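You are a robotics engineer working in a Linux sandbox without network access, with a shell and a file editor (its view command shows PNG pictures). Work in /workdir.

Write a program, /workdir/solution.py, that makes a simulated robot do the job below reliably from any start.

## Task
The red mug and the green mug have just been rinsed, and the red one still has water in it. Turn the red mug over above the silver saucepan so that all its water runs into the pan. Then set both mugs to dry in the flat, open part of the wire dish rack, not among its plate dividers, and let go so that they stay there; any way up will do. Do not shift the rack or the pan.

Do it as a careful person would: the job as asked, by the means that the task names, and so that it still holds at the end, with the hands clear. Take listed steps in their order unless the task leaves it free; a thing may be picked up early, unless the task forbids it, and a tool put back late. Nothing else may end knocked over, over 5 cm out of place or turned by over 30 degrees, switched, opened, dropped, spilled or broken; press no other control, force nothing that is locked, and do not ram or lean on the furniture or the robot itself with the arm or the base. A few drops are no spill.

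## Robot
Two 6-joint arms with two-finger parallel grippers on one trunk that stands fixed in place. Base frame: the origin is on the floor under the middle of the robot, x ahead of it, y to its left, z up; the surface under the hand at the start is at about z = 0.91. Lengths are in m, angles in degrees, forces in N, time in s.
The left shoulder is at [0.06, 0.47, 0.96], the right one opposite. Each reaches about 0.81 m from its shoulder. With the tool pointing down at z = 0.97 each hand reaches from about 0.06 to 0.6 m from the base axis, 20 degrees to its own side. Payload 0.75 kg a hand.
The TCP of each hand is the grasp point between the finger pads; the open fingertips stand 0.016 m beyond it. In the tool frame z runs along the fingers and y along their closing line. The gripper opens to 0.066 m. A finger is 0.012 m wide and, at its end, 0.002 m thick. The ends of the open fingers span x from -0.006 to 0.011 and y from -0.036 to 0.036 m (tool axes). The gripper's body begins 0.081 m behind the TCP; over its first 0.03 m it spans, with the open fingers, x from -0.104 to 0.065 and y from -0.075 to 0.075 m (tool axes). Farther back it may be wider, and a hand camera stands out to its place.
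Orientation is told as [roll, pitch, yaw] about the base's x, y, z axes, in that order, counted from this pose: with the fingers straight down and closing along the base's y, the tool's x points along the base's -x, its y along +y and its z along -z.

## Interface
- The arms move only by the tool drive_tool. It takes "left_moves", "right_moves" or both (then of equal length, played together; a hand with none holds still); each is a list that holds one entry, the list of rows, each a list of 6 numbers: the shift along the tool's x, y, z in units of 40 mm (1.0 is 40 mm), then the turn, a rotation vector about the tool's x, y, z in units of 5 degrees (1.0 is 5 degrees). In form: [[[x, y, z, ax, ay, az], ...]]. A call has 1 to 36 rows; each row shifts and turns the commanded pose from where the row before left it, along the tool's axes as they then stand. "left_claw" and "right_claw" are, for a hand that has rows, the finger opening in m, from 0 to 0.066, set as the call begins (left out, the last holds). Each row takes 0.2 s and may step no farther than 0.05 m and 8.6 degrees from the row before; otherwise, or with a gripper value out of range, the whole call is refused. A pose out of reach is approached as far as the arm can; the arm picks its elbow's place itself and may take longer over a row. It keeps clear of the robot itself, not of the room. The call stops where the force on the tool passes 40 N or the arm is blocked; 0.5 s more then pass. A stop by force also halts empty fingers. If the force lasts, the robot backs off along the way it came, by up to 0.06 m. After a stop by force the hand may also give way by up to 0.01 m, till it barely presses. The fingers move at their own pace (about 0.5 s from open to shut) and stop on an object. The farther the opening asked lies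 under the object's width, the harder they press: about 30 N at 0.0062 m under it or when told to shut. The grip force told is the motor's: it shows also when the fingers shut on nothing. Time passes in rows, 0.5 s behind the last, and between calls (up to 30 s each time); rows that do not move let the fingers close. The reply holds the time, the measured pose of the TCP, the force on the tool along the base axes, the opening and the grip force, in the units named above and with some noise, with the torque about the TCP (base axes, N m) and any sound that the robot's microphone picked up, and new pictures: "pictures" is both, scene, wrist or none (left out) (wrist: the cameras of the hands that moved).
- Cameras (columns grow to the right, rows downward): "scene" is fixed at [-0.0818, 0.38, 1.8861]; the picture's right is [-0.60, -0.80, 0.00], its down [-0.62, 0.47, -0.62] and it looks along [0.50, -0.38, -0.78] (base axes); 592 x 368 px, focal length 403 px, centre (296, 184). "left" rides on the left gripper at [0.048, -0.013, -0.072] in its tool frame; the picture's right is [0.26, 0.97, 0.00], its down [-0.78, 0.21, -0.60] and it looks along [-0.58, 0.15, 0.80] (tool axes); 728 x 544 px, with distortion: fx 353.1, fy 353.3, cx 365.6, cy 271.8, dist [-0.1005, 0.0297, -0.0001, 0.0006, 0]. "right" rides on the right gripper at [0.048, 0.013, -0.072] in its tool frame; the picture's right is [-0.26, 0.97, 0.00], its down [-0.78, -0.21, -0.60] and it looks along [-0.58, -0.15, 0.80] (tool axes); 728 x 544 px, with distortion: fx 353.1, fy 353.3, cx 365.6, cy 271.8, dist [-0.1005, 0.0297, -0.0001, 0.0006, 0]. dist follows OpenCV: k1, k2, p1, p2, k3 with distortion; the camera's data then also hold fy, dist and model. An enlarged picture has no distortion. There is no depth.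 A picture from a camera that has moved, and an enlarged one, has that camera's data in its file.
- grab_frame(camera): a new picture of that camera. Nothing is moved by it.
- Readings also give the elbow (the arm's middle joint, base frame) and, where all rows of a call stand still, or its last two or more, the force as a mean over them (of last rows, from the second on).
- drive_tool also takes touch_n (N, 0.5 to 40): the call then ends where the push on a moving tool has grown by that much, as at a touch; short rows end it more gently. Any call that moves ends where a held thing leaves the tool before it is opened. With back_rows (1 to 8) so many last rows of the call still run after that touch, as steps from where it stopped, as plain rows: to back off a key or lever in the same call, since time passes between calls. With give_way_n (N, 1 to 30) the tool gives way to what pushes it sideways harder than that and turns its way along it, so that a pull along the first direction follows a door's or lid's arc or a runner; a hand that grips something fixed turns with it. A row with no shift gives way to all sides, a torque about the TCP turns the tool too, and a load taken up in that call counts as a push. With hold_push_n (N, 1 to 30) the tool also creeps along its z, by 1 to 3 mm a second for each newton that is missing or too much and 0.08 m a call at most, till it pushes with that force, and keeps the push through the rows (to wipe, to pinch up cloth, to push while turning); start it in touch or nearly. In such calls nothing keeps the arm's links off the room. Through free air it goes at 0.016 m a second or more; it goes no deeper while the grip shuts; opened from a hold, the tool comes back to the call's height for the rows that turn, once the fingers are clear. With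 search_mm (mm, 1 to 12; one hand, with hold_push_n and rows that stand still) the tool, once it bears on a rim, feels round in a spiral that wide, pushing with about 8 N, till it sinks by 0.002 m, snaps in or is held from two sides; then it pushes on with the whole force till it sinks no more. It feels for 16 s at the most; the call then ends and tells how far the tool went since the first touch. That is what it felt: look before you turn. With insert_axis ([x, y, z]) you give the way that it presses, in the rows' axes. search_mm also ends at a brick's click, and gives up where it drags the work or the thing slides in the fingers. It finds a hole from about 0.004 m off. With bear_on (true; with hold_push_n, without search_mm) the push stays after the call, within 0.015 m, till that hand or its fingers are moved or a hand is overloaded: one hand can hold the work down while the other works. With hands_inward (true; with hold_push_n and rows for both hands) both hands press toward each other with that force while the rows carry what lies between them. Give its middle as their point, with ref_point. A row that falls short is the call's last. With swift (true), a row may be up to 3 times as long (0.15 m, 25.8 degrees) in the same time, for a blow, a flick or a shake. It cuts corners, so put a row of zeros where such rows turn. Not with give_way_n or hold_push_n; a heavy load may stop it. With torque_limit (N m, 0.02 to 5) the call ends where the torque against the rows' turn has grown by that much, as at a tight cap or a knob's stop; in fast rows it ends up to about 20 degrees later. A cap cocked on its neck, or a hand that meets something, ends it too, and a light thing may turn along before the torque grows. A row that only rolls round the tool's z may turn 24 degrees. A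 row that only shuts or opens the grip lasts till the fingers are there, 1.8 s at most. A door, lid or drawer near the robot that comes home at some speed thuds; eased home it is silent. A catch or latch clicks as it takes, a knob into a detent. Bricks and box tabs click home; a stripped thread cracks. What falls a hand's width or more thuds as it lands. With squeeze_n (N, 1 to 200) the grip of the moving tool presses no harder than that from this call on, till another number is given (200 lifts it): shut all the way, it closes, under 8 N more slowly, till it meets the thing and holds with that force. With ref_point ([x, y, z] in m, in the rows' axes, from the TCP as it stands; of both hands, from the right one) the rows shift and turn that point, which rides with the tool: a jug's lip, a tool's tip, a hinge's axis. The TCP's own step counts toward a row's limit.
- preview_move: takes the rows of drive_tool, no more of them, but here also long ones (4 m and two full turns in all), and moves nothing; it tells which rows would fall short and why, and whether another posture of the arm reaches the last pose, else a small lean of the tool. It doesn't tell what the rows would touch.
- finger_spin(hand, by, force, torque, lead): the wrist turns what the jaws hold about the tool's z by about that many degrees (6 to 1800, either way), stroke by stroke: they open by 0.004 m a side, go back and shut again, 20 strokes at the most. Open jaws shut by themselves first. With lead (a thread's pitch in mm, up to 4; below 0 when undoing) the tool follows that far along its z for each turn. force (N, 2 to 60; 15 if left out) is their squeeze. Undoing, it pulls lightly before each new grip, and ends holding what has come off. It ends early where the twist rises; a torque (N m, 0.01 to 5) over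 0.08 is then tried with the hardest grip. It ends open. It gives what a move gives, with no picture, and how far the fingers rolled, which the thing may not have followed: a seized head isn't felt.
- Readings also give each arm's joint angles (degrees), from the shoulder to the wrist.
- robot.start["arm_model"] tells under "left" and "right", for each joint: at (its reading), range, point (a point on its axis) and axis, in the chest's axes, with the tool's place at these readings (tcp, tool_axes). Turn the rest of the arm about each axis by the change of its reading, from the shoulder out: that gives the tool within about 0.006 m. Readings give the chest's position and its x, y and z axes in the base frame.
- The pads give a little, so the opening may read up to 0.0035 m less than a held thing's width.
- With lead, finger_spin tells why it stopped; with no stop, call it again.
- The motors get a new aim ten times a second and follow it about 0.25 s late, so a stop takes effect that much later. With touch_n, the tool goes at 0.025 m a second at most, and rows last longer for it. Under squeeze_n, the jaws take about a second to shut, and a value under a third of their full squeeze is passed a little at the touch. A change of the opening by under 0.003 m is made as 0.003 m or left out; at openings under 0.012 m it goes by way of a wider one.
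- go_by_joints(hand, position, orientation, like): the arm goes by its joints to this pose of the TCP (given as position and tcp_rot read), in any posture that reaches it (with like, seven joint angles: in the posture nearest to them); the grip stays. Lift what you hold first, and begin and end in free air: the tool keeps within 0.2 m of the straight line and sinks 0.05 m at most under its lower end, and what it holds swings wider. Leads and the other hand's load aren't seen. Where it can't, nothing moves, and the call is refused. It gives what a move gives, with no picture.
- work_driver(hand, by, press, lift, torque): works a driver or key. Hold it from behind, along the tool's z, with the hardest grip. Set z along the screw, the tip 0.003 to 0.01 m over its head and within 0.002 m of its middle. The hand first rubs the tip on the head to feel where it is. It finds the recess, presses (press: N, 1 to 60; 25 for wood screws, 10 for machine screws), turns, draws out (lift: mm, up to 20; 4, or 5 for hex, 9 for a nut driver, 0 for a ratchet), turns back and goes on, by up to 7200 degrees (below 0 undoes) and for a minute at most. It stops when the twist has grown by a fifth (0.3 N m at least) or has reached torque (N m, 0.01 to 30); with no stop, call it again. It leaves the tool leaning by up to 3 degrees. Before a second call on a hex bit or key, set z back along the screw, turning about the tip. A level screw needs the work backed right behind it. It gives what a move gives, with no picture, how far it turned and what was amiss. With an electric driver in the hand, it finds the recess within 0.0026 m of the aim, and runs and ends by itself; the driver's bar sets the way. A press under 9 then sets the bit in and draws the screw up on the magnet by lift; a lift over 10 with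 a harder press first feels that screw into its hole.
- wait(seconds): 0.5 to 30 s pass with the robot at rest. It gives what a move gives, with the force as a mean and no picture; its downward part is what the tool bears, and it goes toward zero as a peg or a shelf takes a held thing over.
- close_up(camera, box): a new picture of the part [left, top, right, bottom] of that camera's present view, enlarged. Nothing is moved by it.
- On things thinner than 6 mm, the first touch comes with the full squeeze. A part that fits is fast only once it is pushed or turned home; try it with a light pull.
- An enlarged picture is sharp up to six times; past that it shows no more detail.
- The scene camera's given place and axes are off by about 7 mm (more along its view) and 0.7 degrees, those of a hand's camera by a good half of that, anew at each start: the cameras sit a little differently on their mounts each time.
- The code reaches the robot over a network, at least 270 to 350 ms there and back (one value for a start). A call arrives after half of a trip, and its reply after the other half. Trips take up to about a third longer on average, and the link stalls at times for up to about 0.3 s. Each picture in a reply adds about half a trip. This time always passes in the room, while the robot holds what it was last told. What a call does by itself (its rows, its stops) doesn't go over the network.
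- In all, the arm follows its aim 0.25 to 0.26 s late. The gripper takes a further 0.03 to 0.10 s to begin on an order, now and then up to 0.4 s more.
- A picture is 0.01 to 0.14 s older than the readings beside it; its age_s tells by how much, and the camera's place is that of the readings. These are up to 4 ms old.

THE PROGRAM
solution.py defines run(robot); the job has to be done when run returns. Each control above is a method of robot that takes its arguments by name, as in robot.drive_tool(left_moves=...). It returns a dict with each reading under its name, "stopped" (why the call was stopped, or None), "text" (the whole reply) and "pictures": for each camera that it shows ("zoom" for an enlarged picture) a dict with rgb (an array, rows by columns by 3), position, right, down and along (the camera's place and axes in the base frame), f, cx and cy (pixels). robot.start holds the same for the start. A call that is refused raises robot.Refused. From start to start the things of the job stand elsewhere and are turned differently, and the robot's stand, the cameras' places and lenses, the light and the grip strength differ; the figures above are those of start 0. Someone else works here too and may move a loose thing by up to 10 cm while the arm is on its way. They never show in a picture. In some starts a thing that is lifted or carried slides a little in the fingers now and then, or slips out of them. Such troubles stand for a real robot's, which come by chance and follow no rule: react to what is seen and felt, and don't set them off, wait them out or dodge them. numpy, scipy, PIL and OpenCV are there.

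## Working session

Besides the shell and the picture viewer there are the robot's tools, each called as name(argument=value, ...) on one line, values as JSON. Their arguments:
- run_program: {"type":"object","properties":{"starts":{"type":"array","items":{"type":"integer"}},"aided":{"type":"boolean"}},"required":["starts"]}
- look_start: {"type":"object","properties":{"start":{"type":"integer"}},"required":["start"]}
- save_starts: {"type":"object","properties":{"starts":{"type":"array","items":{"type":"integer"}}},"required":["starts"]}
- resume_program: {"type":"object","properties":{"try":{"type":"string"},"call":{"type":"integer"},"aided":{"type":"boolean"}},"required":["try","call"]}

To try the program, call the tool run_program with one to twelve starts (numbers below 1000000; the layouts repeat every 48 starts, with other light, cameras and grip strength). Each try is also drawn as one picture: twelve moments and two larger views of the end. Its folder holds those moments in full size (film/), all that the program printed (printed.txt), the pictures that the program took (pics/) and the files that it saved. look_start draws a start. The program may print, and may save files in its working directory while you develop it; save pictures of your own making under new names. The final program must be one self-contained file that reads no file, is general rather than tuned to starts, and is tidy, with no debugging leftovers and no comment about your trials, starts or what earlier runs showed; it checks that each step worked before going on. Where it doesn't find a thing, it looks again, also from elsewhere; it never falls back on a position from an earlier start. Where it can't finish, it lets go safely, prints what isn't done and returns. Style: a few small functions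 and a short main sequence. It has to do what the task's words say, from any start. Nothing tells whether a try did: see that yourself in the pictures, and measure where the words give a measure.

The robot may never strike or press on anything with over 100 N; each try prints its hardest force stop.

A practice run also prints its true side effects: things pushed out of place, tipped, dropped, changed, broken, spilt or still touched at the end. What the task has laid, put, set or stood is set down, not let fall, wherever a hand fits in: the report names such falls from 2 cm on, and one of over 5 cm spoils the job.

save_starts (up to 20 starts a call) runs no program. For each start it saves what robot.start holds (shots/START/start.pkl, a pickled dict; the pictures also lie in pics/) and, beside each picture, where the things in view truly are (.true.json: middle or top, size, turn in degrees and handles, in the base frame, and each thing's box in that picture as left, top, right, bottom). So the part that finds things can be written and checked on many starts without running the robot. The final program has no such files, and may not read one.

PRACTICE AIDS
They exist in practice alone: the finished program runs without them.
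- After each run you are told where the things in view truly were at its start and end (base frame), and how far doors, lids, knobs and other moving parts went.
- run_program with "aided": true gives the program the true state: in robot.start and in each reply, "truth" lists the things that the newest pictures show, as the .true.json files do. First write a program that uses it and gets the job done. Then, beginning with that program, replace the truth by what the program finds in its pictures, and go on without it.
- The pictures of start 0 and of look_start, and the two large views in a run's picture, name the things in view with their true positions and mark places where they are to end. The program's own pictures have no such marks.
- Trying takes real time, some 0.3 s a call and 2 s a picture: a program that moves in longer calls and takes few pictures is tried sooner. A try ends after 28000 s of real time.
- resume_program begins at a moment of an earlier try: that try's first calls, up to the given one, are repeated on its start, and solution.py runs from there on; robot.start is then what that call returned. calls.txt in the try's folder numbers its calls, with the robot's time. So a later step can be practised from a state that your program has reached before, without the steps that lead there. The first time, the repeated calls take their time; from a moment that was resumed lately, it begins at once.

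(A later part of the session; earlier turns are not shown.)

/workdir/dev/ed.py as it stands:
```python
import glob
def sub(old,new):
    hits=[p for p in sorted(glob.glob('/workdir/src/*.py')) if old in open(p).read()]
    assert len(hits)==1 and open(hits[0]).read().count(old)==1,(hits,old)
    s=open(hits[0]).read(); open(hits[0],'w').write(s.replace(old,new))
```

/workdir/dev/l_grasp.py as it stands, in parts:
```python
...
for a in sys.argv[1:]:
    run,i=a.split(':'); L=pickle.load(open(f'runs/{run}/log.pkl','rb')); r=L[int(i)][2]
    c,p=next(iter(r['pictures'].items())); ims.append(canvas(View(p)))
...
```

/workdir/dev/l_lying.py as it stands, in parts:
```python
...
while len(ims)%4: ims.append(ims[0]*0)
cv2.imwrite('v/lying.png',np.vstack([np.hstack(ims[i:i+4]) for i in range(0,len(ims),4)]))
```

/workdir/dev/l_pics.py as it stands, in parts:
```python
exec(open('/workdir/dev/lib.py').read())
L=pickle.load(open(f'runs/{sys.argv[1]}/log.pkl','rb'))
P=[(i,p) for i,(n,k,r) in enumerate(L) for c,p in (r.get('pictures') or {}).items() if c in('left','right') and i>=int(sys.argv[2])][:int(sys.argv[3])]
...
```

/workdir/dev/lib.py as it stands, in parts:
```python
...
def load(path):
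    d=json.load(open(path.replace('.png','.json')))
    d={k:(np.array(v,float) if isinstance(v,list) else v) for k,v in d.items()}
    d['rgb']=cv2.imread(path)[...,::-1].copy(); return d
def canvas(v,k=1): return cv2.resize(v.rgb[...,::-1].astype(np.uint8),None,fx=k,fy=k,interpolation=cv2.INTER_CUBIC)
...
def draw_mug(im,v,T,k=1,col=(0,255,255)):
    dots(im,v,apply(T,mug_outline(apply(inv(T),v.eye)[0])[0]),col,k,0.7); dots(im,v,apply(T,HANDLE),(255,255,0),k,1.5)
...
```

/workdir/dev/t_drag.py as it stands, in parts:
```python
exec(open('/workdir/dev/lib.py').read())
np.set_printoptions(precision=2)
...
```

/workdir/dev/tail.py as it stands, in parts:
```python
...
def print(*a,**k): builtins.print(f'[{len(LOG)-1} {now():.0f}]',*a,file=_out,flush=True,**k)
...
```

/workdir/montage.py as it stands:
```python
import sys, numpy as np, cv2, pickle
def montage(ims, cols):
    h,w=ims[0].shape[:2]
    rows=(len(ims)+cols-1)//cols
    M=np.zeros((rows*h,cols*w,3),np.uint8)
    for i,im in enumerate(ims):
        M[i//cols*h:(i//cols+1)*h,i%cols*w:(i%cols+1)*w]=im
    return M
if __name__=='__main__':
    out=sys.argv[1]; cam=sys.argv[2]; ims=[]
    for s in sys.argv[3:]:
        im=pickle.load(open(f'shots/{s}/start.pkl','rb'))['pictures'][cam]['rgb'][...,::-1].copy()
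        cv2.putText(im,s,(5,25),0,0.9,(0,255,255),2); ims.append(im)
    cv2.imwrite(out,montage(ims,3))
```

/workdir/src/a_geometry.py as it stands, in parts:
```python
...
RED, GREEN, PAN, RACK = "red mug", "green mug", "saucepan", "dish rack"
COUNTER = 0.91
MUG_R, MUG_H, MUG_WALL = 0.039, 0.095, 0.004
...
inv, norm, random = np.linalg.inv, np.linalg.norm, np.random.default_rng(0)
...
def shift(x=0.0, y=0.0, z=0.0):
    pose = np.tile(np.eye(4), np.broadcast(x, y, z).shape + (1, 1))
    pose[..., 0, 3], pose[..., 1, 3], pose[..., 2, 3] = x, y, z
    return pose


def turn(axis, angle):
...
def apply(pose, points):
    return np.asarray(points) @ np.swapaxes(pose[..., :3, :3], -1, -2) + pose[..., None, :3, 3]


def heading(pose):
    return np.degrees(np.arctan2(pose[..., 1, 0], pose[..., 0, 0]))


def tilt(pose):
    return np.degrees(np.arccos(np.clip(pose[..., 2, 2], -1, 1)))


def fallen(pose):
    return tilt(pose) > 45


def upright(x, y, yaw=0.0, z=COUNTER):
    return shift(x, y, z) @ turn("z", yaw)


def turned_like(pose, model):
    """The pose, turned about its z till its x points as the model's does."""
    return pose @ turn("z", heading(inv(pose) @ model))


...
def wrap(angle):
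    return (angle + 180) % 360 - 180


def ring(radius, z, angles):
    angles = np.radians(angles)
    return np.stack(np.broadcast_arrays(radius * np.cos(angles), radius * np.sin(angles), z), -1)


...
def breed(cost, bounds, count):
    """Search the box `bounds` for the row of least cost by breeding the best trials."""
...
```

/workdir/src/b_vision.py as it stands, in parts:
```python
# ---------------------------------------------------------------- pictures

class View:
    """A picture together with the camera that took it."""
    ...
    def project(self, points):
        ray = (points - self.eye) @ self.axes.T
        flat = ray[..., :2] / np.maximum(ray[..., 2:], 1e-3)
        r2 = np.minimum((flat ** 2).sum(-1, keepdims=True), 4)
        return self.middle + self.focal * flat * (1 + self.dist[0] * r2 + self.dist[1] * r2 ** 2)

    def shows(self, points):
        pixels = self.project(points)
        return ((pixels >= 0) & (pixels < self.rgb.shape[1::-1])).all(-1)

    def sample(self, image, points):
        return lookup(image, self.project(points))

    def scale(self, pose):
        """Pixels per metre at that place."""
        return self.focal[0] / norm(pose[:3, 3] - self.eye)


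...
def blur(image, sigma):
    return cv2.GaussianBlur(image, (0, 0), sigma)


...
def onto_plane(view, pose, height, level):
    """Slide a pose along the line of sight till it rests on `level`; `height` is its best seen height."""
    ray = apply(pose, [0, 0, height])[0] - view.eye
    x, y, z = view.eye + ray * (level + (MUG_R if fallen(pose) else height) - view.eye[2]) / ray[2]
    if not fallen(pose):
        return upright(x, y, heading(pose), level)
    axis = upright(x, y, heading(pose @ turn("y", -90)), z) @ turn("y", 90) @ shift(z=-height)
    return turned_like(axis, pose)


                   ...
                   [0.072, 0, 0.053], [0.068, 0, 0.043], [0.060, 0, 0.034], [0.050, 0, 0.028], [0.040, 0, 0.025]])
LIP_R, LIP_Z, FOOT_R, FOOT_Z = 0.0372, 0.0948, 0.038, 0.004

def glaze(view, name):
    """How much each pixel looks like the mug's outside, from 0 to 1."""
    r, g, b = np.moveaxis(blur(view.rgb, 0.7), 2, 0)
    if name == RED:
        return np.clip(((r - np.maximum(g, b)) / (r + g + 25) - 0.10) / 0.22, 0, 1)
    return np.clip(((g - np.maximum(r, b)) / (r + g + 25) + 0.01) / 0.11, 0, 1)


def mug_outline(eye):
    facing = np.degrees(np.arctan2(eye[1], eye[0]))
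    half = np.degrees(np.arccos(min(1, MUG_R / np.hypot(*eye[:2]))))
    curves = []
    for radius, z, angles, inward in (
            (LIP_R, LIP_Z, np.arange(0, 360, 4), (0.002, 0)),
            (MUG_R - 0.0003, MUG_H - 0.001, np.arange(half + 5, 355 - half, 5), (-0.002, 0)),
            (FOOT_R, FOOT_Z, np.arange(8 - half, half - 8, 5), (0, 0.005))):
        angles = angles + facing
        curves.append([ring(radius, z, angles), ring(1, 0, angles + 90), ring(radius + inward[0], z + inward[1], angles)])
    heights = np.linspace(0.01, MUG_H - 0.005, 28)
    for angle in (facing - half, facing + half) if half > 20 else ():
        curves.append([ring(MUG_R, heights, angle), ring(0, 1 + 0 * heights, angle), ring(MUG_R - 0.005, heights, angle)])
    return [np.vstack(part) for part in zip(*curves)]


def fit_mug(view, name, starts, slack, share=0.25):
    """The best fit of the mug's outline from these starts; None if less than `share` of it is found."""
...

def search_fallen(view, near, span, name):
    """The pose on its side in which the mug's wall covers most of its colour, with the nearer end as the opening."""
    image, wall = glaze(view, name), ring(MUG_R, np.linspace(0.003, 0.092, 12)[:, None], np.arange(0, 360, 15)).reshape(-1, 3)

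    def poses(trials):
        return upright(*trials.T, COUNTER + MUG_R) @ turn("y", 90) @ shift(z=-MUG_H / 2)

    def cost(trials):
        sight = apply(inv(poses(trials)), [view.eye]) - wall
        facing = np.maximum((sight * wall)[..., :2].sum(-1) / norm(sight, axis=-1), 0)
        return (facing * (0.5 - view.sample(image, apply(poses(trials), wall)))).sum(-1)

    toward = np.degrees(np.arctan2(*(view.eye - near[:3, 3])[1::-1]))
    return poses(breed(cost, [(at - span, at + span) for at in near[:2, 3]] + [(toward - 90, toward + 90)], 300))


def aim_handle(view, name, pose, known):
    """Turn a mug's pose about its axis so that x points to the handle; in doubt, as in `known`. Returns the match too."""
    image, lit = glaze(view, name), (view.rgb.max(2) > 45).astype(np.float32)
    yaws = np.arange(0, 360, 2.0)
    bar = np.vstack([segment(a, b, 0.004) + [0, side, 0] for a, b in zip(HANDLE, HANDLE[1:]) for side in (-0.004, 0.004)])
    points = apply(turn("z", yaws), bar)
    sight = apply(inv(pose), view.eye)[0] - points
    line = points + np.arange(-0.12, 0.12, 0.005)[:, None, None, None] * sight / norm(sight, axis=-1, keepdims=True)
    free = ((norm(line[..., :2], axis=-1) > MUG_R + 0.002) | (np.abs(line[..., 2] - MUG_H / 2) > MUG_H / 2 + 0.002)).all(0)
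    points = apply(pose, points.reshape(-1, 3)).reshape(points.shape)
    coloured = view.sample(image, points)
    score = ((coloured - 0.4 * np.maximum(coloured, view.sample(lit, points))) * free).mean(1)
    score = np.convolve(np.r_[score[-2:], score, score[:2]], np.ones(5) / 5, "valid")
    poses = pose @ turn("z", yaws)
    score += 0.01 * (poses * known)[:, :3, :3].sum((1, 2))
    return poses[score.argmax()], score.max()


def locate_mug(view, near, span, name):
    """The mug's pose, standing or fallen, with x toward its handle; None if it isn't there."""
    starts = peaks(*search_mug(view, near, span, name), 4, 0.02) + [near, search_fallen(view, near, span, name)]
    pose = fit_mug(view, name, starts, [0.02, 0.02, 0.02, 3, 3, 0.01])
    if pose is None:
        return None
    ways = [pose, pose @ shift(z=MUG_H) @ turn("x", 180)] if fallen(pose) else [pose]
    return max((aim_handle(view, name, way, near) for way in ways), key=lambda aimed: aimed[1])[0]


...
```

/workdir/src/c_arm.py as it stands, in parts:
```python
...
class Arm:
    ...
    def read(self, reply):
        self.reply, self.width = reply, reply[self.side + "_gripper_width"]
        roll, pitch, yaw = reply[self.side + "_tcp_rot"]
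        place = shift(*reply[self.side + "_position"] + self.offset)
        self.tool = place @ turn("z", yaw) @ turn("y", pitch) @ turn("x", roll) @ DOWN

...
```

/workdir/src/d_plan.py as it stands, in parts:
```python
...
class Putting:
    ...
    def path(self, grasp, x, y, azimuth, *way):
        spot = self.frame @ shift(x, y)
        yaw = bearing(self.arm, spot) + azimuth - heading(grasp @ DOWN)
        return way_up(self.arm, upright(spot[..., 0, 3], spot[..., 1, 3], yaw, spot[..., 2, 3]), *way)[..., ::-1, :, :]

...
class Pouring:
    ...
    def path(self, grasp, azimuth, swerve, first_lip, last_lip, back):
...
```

View /workdir/v/g.png

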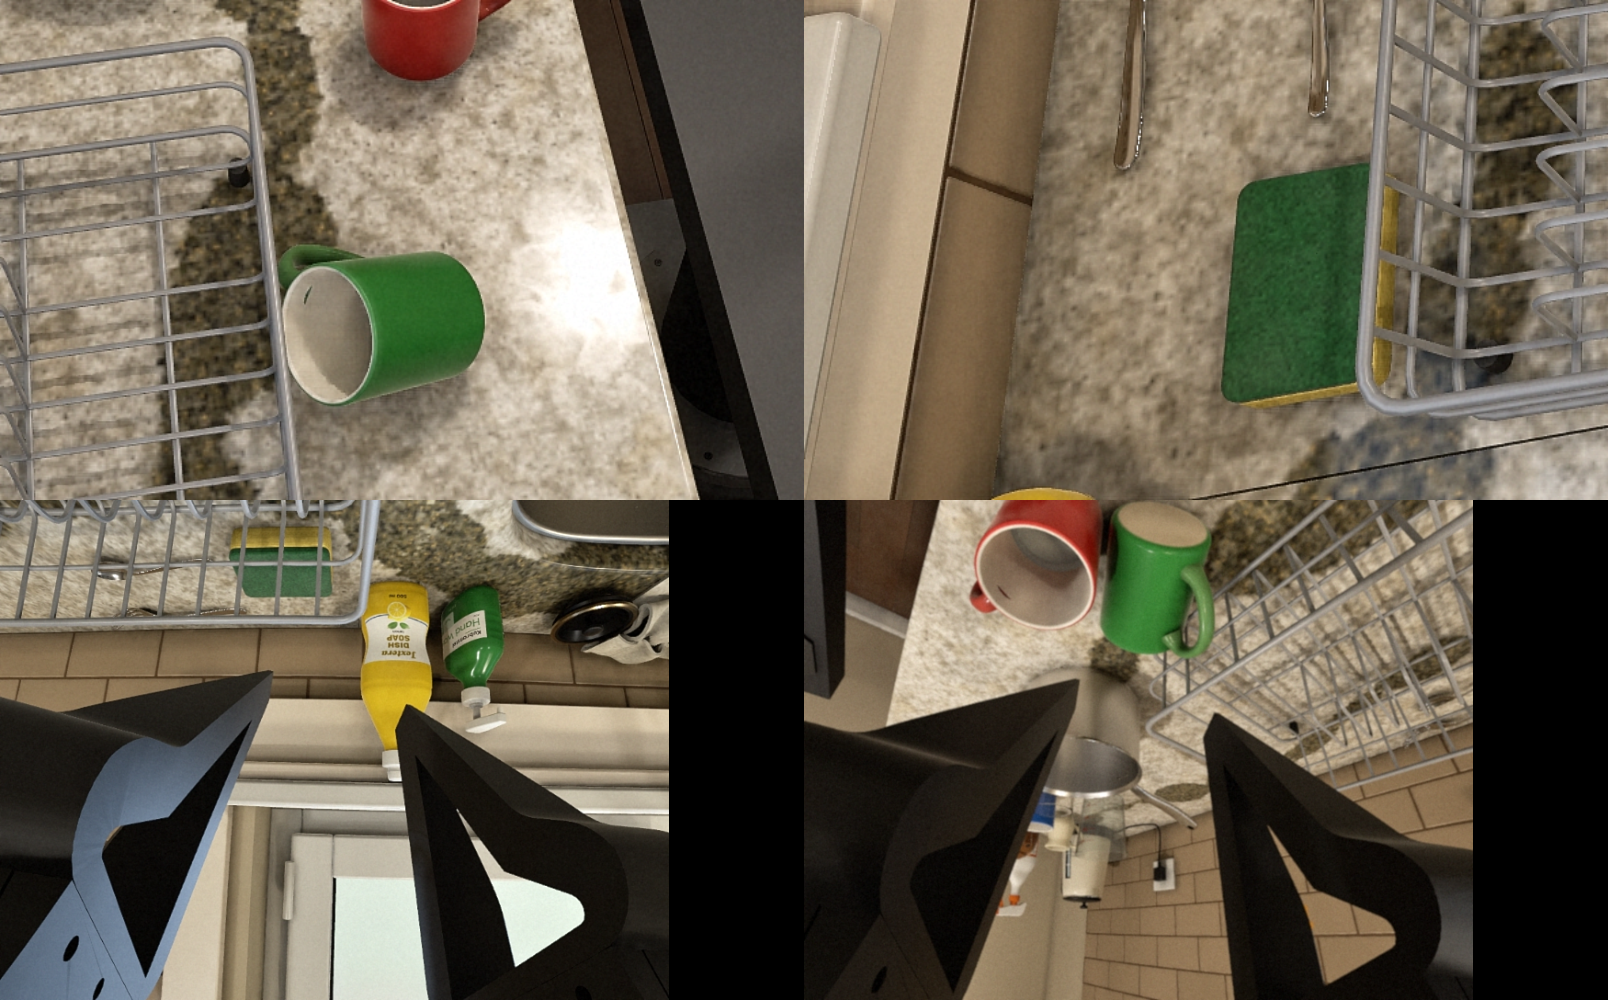

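```bash
cd /workdir; python - <<'E'
exec(open('dev/ed.py').read())
sub('''    curves = []
    for radius, z, angles, inward in (
            (LIP_R, LIP_Z, np.arange(0, 360, 4), (0.002, 0)),
            (MUG_R - 0.0003, MUG_H - 0.001, np.arange(half + 5, 355 - half, 5), (-0.002, 0)),
            (FOOT_R, FOOT_Z, np.arange(8 - half, half - 8, 5), (0, 0.005))):
        angles = angles + facing
        curves.append([ring(radius, z, angles), ring(1, 0, angles + 90), ring(radius + inward[0], z + inward[1], angles)])
''','''    near, far = facing + np.arange(8 - half, half - 8, 5), facing + np.arange(half + 5, 355 - half, 5)
    arcs = [(LIP_R, LIP_Z, np.arange(0, 360, 4), 0.002, 0), (MUG_R - 0.0003, MUG_H - 0.001, far, -0.002, 0)]
    arcs = arcs if eye[2] > MUG_H else [(FOOT_R, MUG_H - 0.001, near, 0, -0.005)]
    curves = [[ring(radius, z, angles), ring(1, 0, angles + 90), ring(radius + out, z + up, angles)]
              for radius, z, angles, out, up in arcs + [(FOOT_R, FOOT_Z, near, 0, 0.005)]]
''')
s=open('src/b_vision.py').read()
a=s.index('def search_fallen'); b=s.index('def aim_handle')
s=s[:a]+'''def flipped(mug):
    return mug @ shift(z=MUG_H) @ turn("x", 180)


def search_fallen(view, near, span, name):
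    """The lying or leaning pose in which the mug's wall covers most of its colour, with the nearer end as the opening."""
    image, wall = glaze(view, name), ring(MUG_R, np.linspace(0.003, 0.092, 12)[:, None], np.arange(0, 360, 15)).reshape(-1, 3)

    def poses(trials):
        x, y, yaw, lean = trials.T
        return upright(x, y, yaw, COUNTER + middle_height(lean)) @ turn("y", lean) @ shift(z=-MUG_H / 2)

    def cost(trials):
        sight = apply(inv(poses(trials)), [view.eye]) - wall
        facing = np.maximum((sight * wall)[..., :2].sum(-1) / norm(sight, axis=-1), 0)
        return (facing * (0.5 - view.sample(image, apply(poses(trials), wall)))).sum(-1)

    pose = poses(breed(cost, [(at - span, at + span) for at in near[:2, 3]] + [(-180, 180), (30, 90)], 480))
    return pose if apply(inv(pose), view.eye)[0, 2] > MUG_H / 2 else flipped(pose)


'''+s[b:]
open('src/b_vision.py','w').write(s)
sub('''    ways = [pose, pose @ shift(z=MUG_H) @ turn("x", 180)] if fallen(pose) else [pose]''','''    ways = [pose, flipped(pose)] if fallen(pose) else [pose]''')
sub('''    x, y, z = view.eye + ray * (level + (MUG_R if fallen(pose) else height) - view.eye[2]) / ray[2]
    if not fallen(pose):
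        return upright(x, y, heading(pose), level)
    axis = upright(x, y, heading(pose @ turn("y", -90)), z) @ turn("y", 90) @ shift(z=-height)
    return turned_like(axis, pose)''','''    lean = 0 if not fallen(pose) else 90 if abs(tilt(pose) - 90) < 12 else tilt(pose)
    level += middle_height(lean) + (height - MUG_H / 2) * np.cos(np.radians(lean))
    x, y, z = view.eye + ray * (level - view.eye[2]) / ray[2]
    return turned_like(upright(x, y, heading(pose @ turn("y", -90)), z) @ turn("y", lean) @ shift(z=-height), pose)''')
sub('''    return tilt(pose) > 45
''','''    return tilt(pose) > 25


def middle_height(lean):
    """How high the middle of a mug is when it rests with this tilt."""
    return MUG_R * np.sin(np.radians(lean)) + MUG_H / 2 * np.abs(np.cos(np.radians(lean)))
''')
E
cat > dev/t_lying.py <<'E'
exec(open('/workdir/dev/lib.py').read())
import os
if not os.path.exists('v/lying.pkl') or len(sys.argv)>1:
    C=[]
    for run in sorted(os.path.basename(d) for d in glob.glob('runs/01[89]*')+glob.glob('runs/0[2-9]*') if os.path.exists(d+'/log.pkl')):
        L=pickle.load(open(f'runs/{run}/log.pkl','rb')); seen=set()
        for i,(nm,k,r) in enumerate(L):
            ly=[o for o in r.get('truth') or [] if o['name']=='mug' and o['tilt']>30 and o['centre'][2]<0.99 and o['centre'][2]>0.9]
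            if ly and r.get('pictures'):
                for c,p in r['pictures'].items():
                    v=View(p); P=np.array(ly[0]['centre']); key=(c,tuple((v.eye*10).round()),tuple((P*50).round()))
                    if c=='scene' or not v.shows(P) or key in seen or norm(P-v.eye)<0.15: continue
                    seen.add(key); name=max((RED,GREEN),key=lambda nm:v.sample(blur(glaze(v,nm),0.02*v.focal[0]/norm(P-v.eye)),P[None])[0])
                    C.append((run,i,c,p,name,ly[0]))
    for run,i in (('024_start23',49),('024_start23',52)):
        c,p=next(iter(pickle.load(open(f'runs/{run}/log.pkl','rb'))[i][2]['pictures'].items())); C.append((run,i,c,p,GREEN,dict(centre=[0.84,0.42,0.94],yaw=0,tilt=-1)))
    pickle.dump(C,open('v/lying.pkl','wb'))
C=pickle.load(open('v/lying.pkl','rb'))
_fo=fit_outline; M=[]
def fit_outline(*a):
    r=_fo(*a); M.append(r[1:]); return r
_ah=aim_handle; H=[]
def aim_handle(*a):
    r=_ah(*a); H.append(round(float(r[1]),2)); return r
ims=[]
for run,i,c,p,name,o in C:
    v=View(p); P=np.array(o['centre']); u=v.project(P); h=0.11*v.focal[0]/norm(P-v.eye)
    M.clear(); H.clear(); t=time.time(); T=locate_mug(v,upright(P[0]+0.04,P[1]-0.03),0.11,name); t=time.time()-t
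    im=canvas(v); e=None
    if T is not None: 
        draw_mug(im,v,T); T=onto_plane(v,T,MUG_H,COUNTER); e=((apply(T,[0.019,0,0.0475])[0]-P)*1000).round(),round(wrap(heading(T)-o['yaw'])),round(tilt(T)),o['tilt']
    m=max(M); print(run,i,c,name,'%.2f'%(m[0]/m[1]),M.index(m),H,e,'%.1fs'%t)
    A=np.array([[110/h,0,110-110/h*u[0]],[0,110/h,110-110/h*u[1]]])
    im=cv2.warpAffine(im,A,(220,220),flags=cv2.INTER_AREA); cv2.putText(im,f'{run[:3]} {run[9:]} {i}',(3,15),0,0.45,(0,255,255),1); ims.append(im)
while len(ims)%8: ims.append(ims[0]*0)
cv2.imwrite('v/lying.png',np.vstack([np.hstack(ims[i:i+8]) for i in range(0,len(ims),8)]))
E
python dev/t_lying.py new
```

```text
018_start10 138 zoom red mug 0.53 5 [0.39, 0.15] (array([-13.,   3.,  -1.]), 0, 90, 89) 1.0s
018_start10 145 left red mug 0.37 5 [0.35, 0.49] (array([  6., -20.,  -3.]), -8, 90, 89) 1.0s
018_start10 147 left red mug 0.56 5 [0.09, 0.11] (array([ 8., -3., -3.]), -3, 90, 89) 1.0s
018_start10 149 left red mug 0.37 5 [0.15, 0.38] (array([-9.,  4., -1.]), -10, 90, 89) 1.0s
018_start10 152 right red mug 0.16 5 [] None 0.9s
018_start10 154 right red mug 0.45 5 [0.34, 0.24] (array([-11.,  49.,   0.]), -1, 90, 89) 0.9s
019_start2 41 zoom green mug 0.45 5 [0.01, 0.01] (array([ 16.,  14., -11.]), -180, 90, 89) 0.9s
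019_start2 43 left green mug 0.53 5 [0.16, 0.14] (array([13., -8., -1.]), 3, 90, 89) 0.9s
019_start21 41 zoom green mug 0.49 5 [0.2, 0.47] (array([ 9., -6.,  0.]), 0, 90, 89) 0.9s
019_start21 43 left green mug 0.45 5 [0.18, 0.49] (array([2., 5., 0.]), 5, 90, 89) 0.9s
019_start23 35 zoom green mug 0.43 5 [0.17, 0.51] (array([-10.,   7.,  -1.]), 1, 90, 89) 0.7s
019_start23 37 left green mug 0.47 5 [0.07, 0.22] (array([ 7., 14., -1.]), -1, 90, 89) 0.8s
019_start29 113 zoom red mug 0.61 5 [0.51, 0.41] (array([-8.,  4.,  0.]), 1, 90, 89) 0.8s
019_start29 116 left red mug 0.57 5 [0.08, 0.15] (array([ 3., -1., -1.]), 0, 90, 89) 1.0s
019_start29 121 right red mug 0.10 1 [] None 0.9s
019_start7 49 zoom green mug 0.41 5 [0.41, 0.46] (array([-12.,  19., -11.]), 1, 90, 89) 0.8s
019_start7 52 left green mug 0.26 5 [0.1, 0.31] (array([ 16., -21.,   2.]), -3, 90, 89) 1.0s
020_start1041 131 zoom red mug 0.08 5 [] None 0.8s
020_start1041 134 left red mug 0.54 5 [0.01, 0.01] (array([ 7., 14., -9.]), 4, 90, 89) 1.1s
021_start1041 3 zoom red mug 0.46 5 [0.12, 0.18] (array([-15.,  -9.,   0.]), 3, 90, 89) 0.9s
021_start1041 7 left red mug 0.58 5 [0.01, 0.01] (array([ 8., 14., -9.]), 4, 90, 89) 0.9s
021_start1041 9 left red mug 0.70 5 [0.3, 0.1] (array([ 6.,  3., -1.]), 1, 90, 89) 1.1s
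021_start1041 12 left red mug 0.68 5 [0.26, 0.11] (array([ 6.,  2., -1.]), 2, 90, 89) 1.0s
022_start1041 3 zoom red mug 0.08 5 [] None 0.7s
022_start1041 8 left red mug 0.54 5 [0.01, 0.01] (array([ 8., 15., -9.]), 4, 90, 89) 1.0s
022_start1041 10 left red mug 0.56 5 [0.16, 0.24] (array([ 5.,  3., -1.]), 1, 90, 89) 1.1s
022_start1041 12 left red mug 0.52 5 [0.23, 0.22] (array([ 0., -0., -1.]), -1, 90, 89) 1.1s
023_start1041 3 zoom red mug 0.08 5 [] None 0.8s
023_start1041 8 left red mug 0.56 5 [0.01, 0.01] (array([ 8., 14., -9.]), 3, 90, 89) 1.1s
023_start1041 11 left red mug 0.57 5 [0.1, 0.29] (array([ 5.,  2., -2.]), 1, 90, 89) 1.2s
023_start1041 13 left red mug 0.56 5 [0.21, 0.23] (array([ 7.,  4., -1.]), 0, 90, 89) 1.2s
023_start1041 24 zoom red mug 0.14 5 [] None 0.7s
023_start1041 27 left red mug 0.77 5 [0.01, 0.01] (array([ 5., 11., -2.]), 0, 90, 89) 1.1s
023_start1041 30 left red mug 0.62 5 [0.1, 0.01] (array([ 2., 10., -0.]), -1, 90, 89) 1.1s
023_start1041 34 left red mug 0.12 5 [] None 0.9s
024_start23 2 zoom green mug 0.46 5 [0.27, 0.32] (array([-8.,  1., -3.]), 2, 90, 89) 1.0s
024_start23 4 left green mug 0.57 5 [0.16, 0.19] (array([ 7., 14., -1.]), 1, 90, 89) 1.0s
024_start23 6 left green mug 0.60 5 [0.08, 0.28] (array([ 8.,  9., -1.]), 1, 90, 89) 1.2s
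024_start23 8 left green mug 0.68 5 [0.11, 0.33] (array([5., 9., 0.]), 1, 90, 89) 1.2s
024_start23 22 zoom green mug 0.36 5 [0.09, 0.18] (array([-11.,  -1.,  -1.]), -3, 90, 89) 1.1s
024_start23 24 left green mug 0.51 5 [0.01, 0.01] (array([ 2., 11., -3.]), -1, 90, 89) 1.1s
024_start23 31 left green mug 0.20 5 [] None 0.9s
024_start23 34 left green mug 0.24 5 [] None 0.9s
024_start23 39 left green mug 0.20 5 [] None 1.0s
024_start23 47 zoom green mug 0.56 5 [0.24, 0.12] (array([-9.,  5.,  4.]), 3, 52, 52) 1.1s
024_start23 49 zoom green mug 0.14 5 [] None 1.0s
024_start23 52 left green mug 0.19 0 [] None 1.0s
```

View /workdir/v/lying.png

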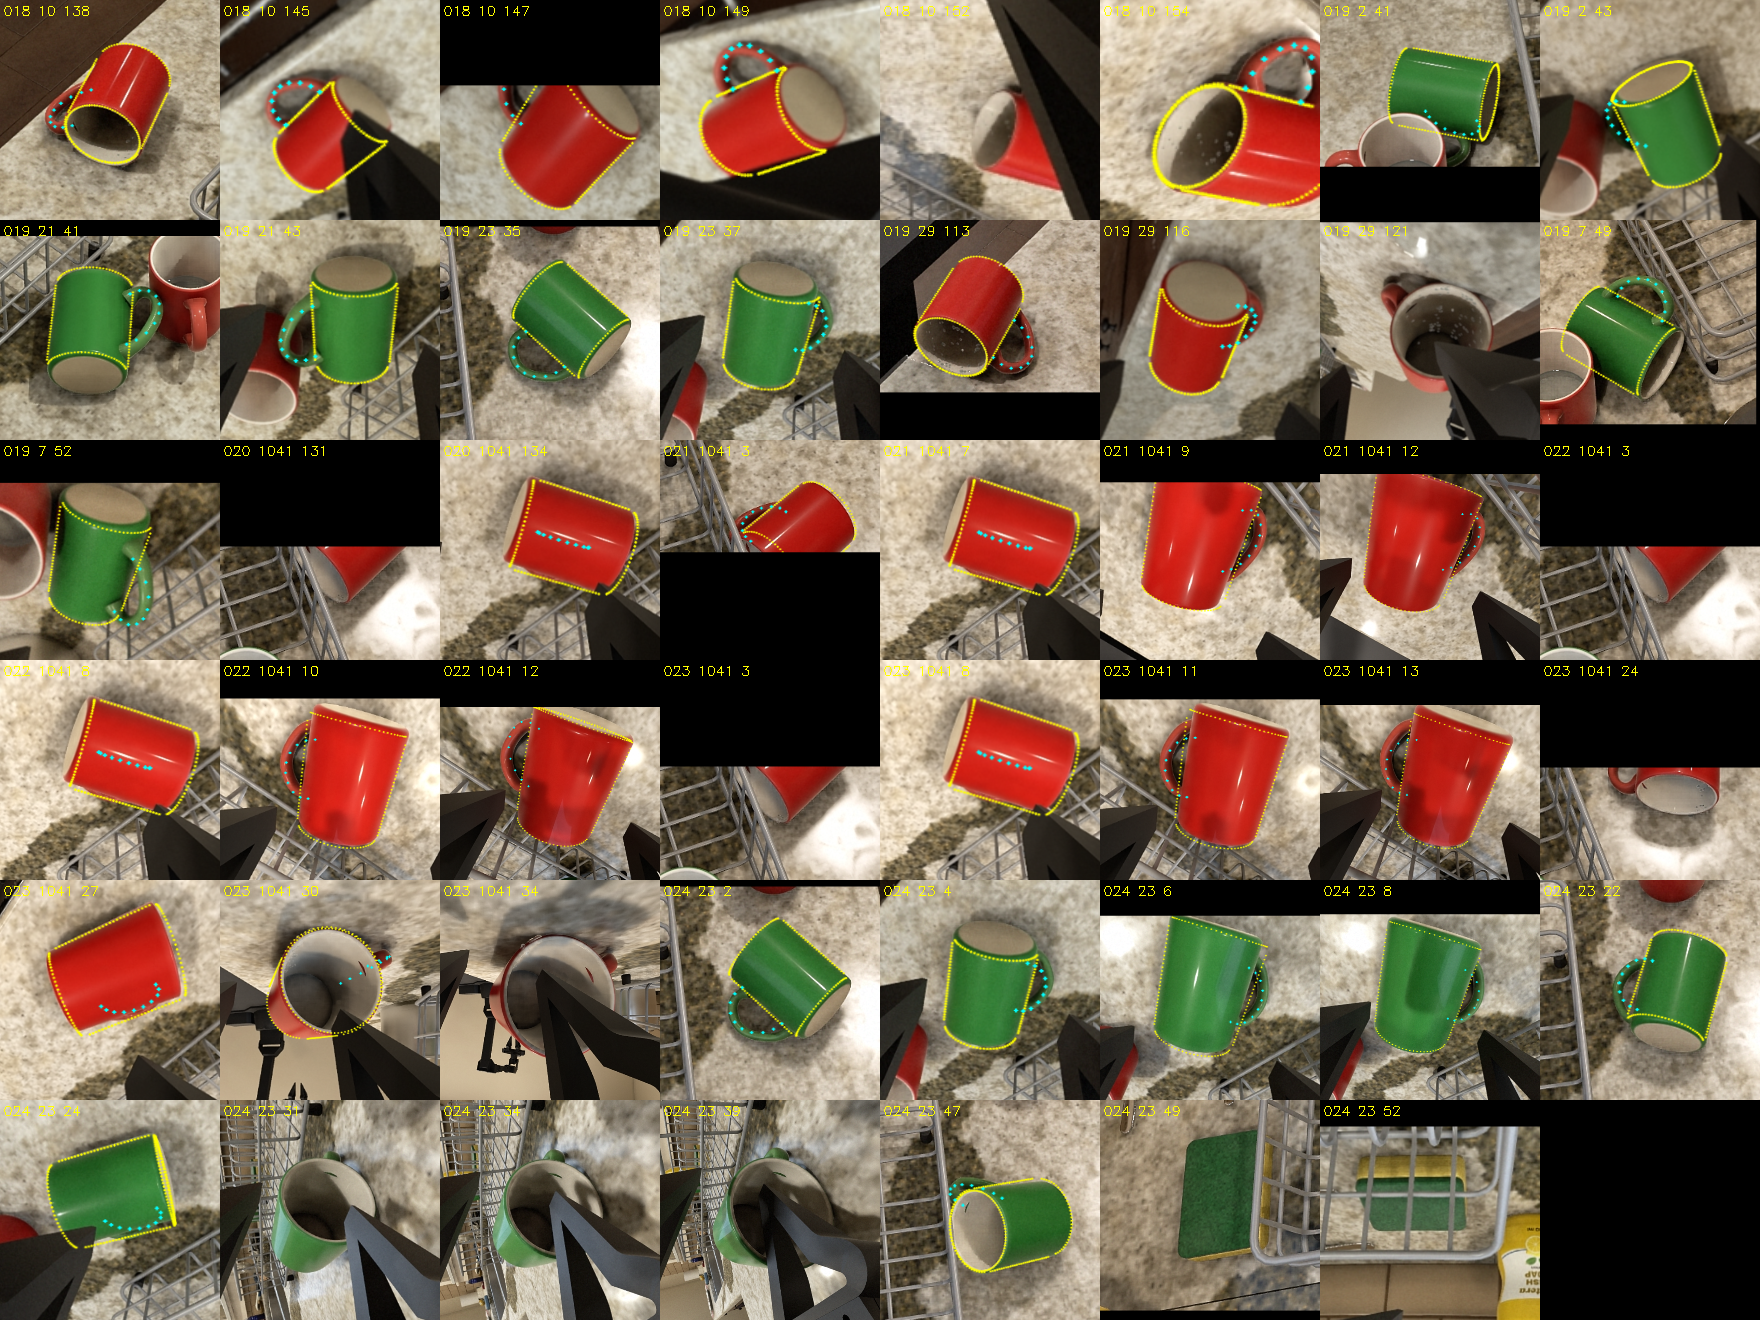

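```bash
cd /workdir; python - <<'E'
exec(open('dev/ed.py').read())
sub('''    arcs = [(LIP_R, LIP_Z, np.arange(0, 360, 4), 0.002, 0), (MUG_R - 0.0003, MUG_H - 0.001, far, -0.002, 0)]
    arcs = arcs if eye[2] > MUG_H else [(FOOT_R, MUG_H - 0.001, near, 0, -0.005)]
    curves = [[ring(radius, z, angles), ring(1, 0, angles + 90), ring(radius + out, z + up, angles)]
              for radius, z, angles, out, up in arcs + [(FOOT_R, FOOT_Z, near, 0, 0.005)]]
''','''    arcs = []
    for pale, edge, inward in ((LIP, RIM, -0.005), (SOLE, FOOT, 0.005)):
        facing_us = (pale[1] - eye[2]) * inward > 0
        arcs += [(*pale, np.arange(0, 360, 4), 0.002, 0), (*edge, far, -0.002, 0)] if facing_us else [(*edge, near, 0, inward)]
    curves = [[ring(radius, z, angles), ring(1, 0, angles + 90), ring(radius + out, z + up, angles)]
              for radius, z, angles, out, up in arcs]
''')
sub('''LIP_R, LIP_Z, FOOT_R, FOOT_Z = 0.0372, 0.0948, 0.038, 0.004''','''LIP, RIM, SOLE, FOOT = (0.0372, 0.0948), (0.0387, 0.094), (0.034, 0.0), (0.038, 0.004)  # radius and height''')
E
cat > dev/t_sole.py <<'E'
exec(open('/workdir/dev/lib.py').read())
C=pickle.load(open('v/lying.pkl','rb'))
_fo=fit_outline; M=[]
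def fit_outline(*a):
    r=_fo(*a); M.append(r[1:]); return r
for run,i,c,p,name,o in C[:20]+C[36:41]:
    v=View(p); P=np.array(o['centre']); S=search_fallen(v,upright(P[0],P[1]),0.05,name); out=[]
    for r in (0.032,0.033,0.034,0.035,0.036,None):
        M.clear(); SOLE=(r,0.0); T=fit_mug(v,name,[flipped(S) if r else S],[0.02,0.02,0.02,3,3,0.01],0) if r else None
        if r is None: SOLE=(0.034,0); fit_mug(v,name,[S],[0.02,0.02,0.02,3,3,0.01],0)
        out.append('%.0f'%(M[0][0]/v.scale(S@shift(z=MUG_H/2))))
    print(run,i,c,'%.0f'%(1000*(apply(inv(S),v.eye)[0,2]-MUG_H)),*out)
E
python dev/t_sole.py
```

```text
018_start10 138 zoom 833 77 78 78 82 87 95
018_start10 145 left 186 54 55 62 64 64 56
018_start10 147 left 108 104 104 109 106 98 77
018_start10 149 left 254 115 119 118 102 84 62
018_start10 152 right 480 40 38 37 36 36 40
018_start10 154 right 376 65 69 68 70 73 113
019_start2 41 zoom 186 77 79 78 78 79 76
019_start2 43 left 112 84 94 97 95 87 95
019_start21 41 zoom 467 106 116 120 112 104 87
019_start21 43 left 119 106 110 111 109 101 87
019_start23 35 zoom 238 106 106 104 105 102 73
019_start23 37 left 112 111 115 114 107 103 94
019_start29 113 zoom 655 75 76 79 82 94 108
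019_start29 116 left 196 110 134 130 132 118 113
019_start29 121 right 201 36 37 40 42 136 140
019_start7 49 zoom 257 71 71 73 74 74 70
019_start7 52 left 93 84 85 91 94 82 53
020_start1041 131 zoom 884 19 16 16 16 15 15
020_start1041 134 left 9 117 116 113 114 113 112
021_start1041 3 zoom 518 38 39 39 39 39 36
024_start23 4 left 110 108 114 113 106 104 97
024_start23 6 left -3 79 79 79 79 79 63
024_start23 8 left -2 77 77 77 77 77 77
024_start23 22 zoom 294 107 108 108 99 97 70
024_start23 24 left 18 103 103 102 104 105 92
```

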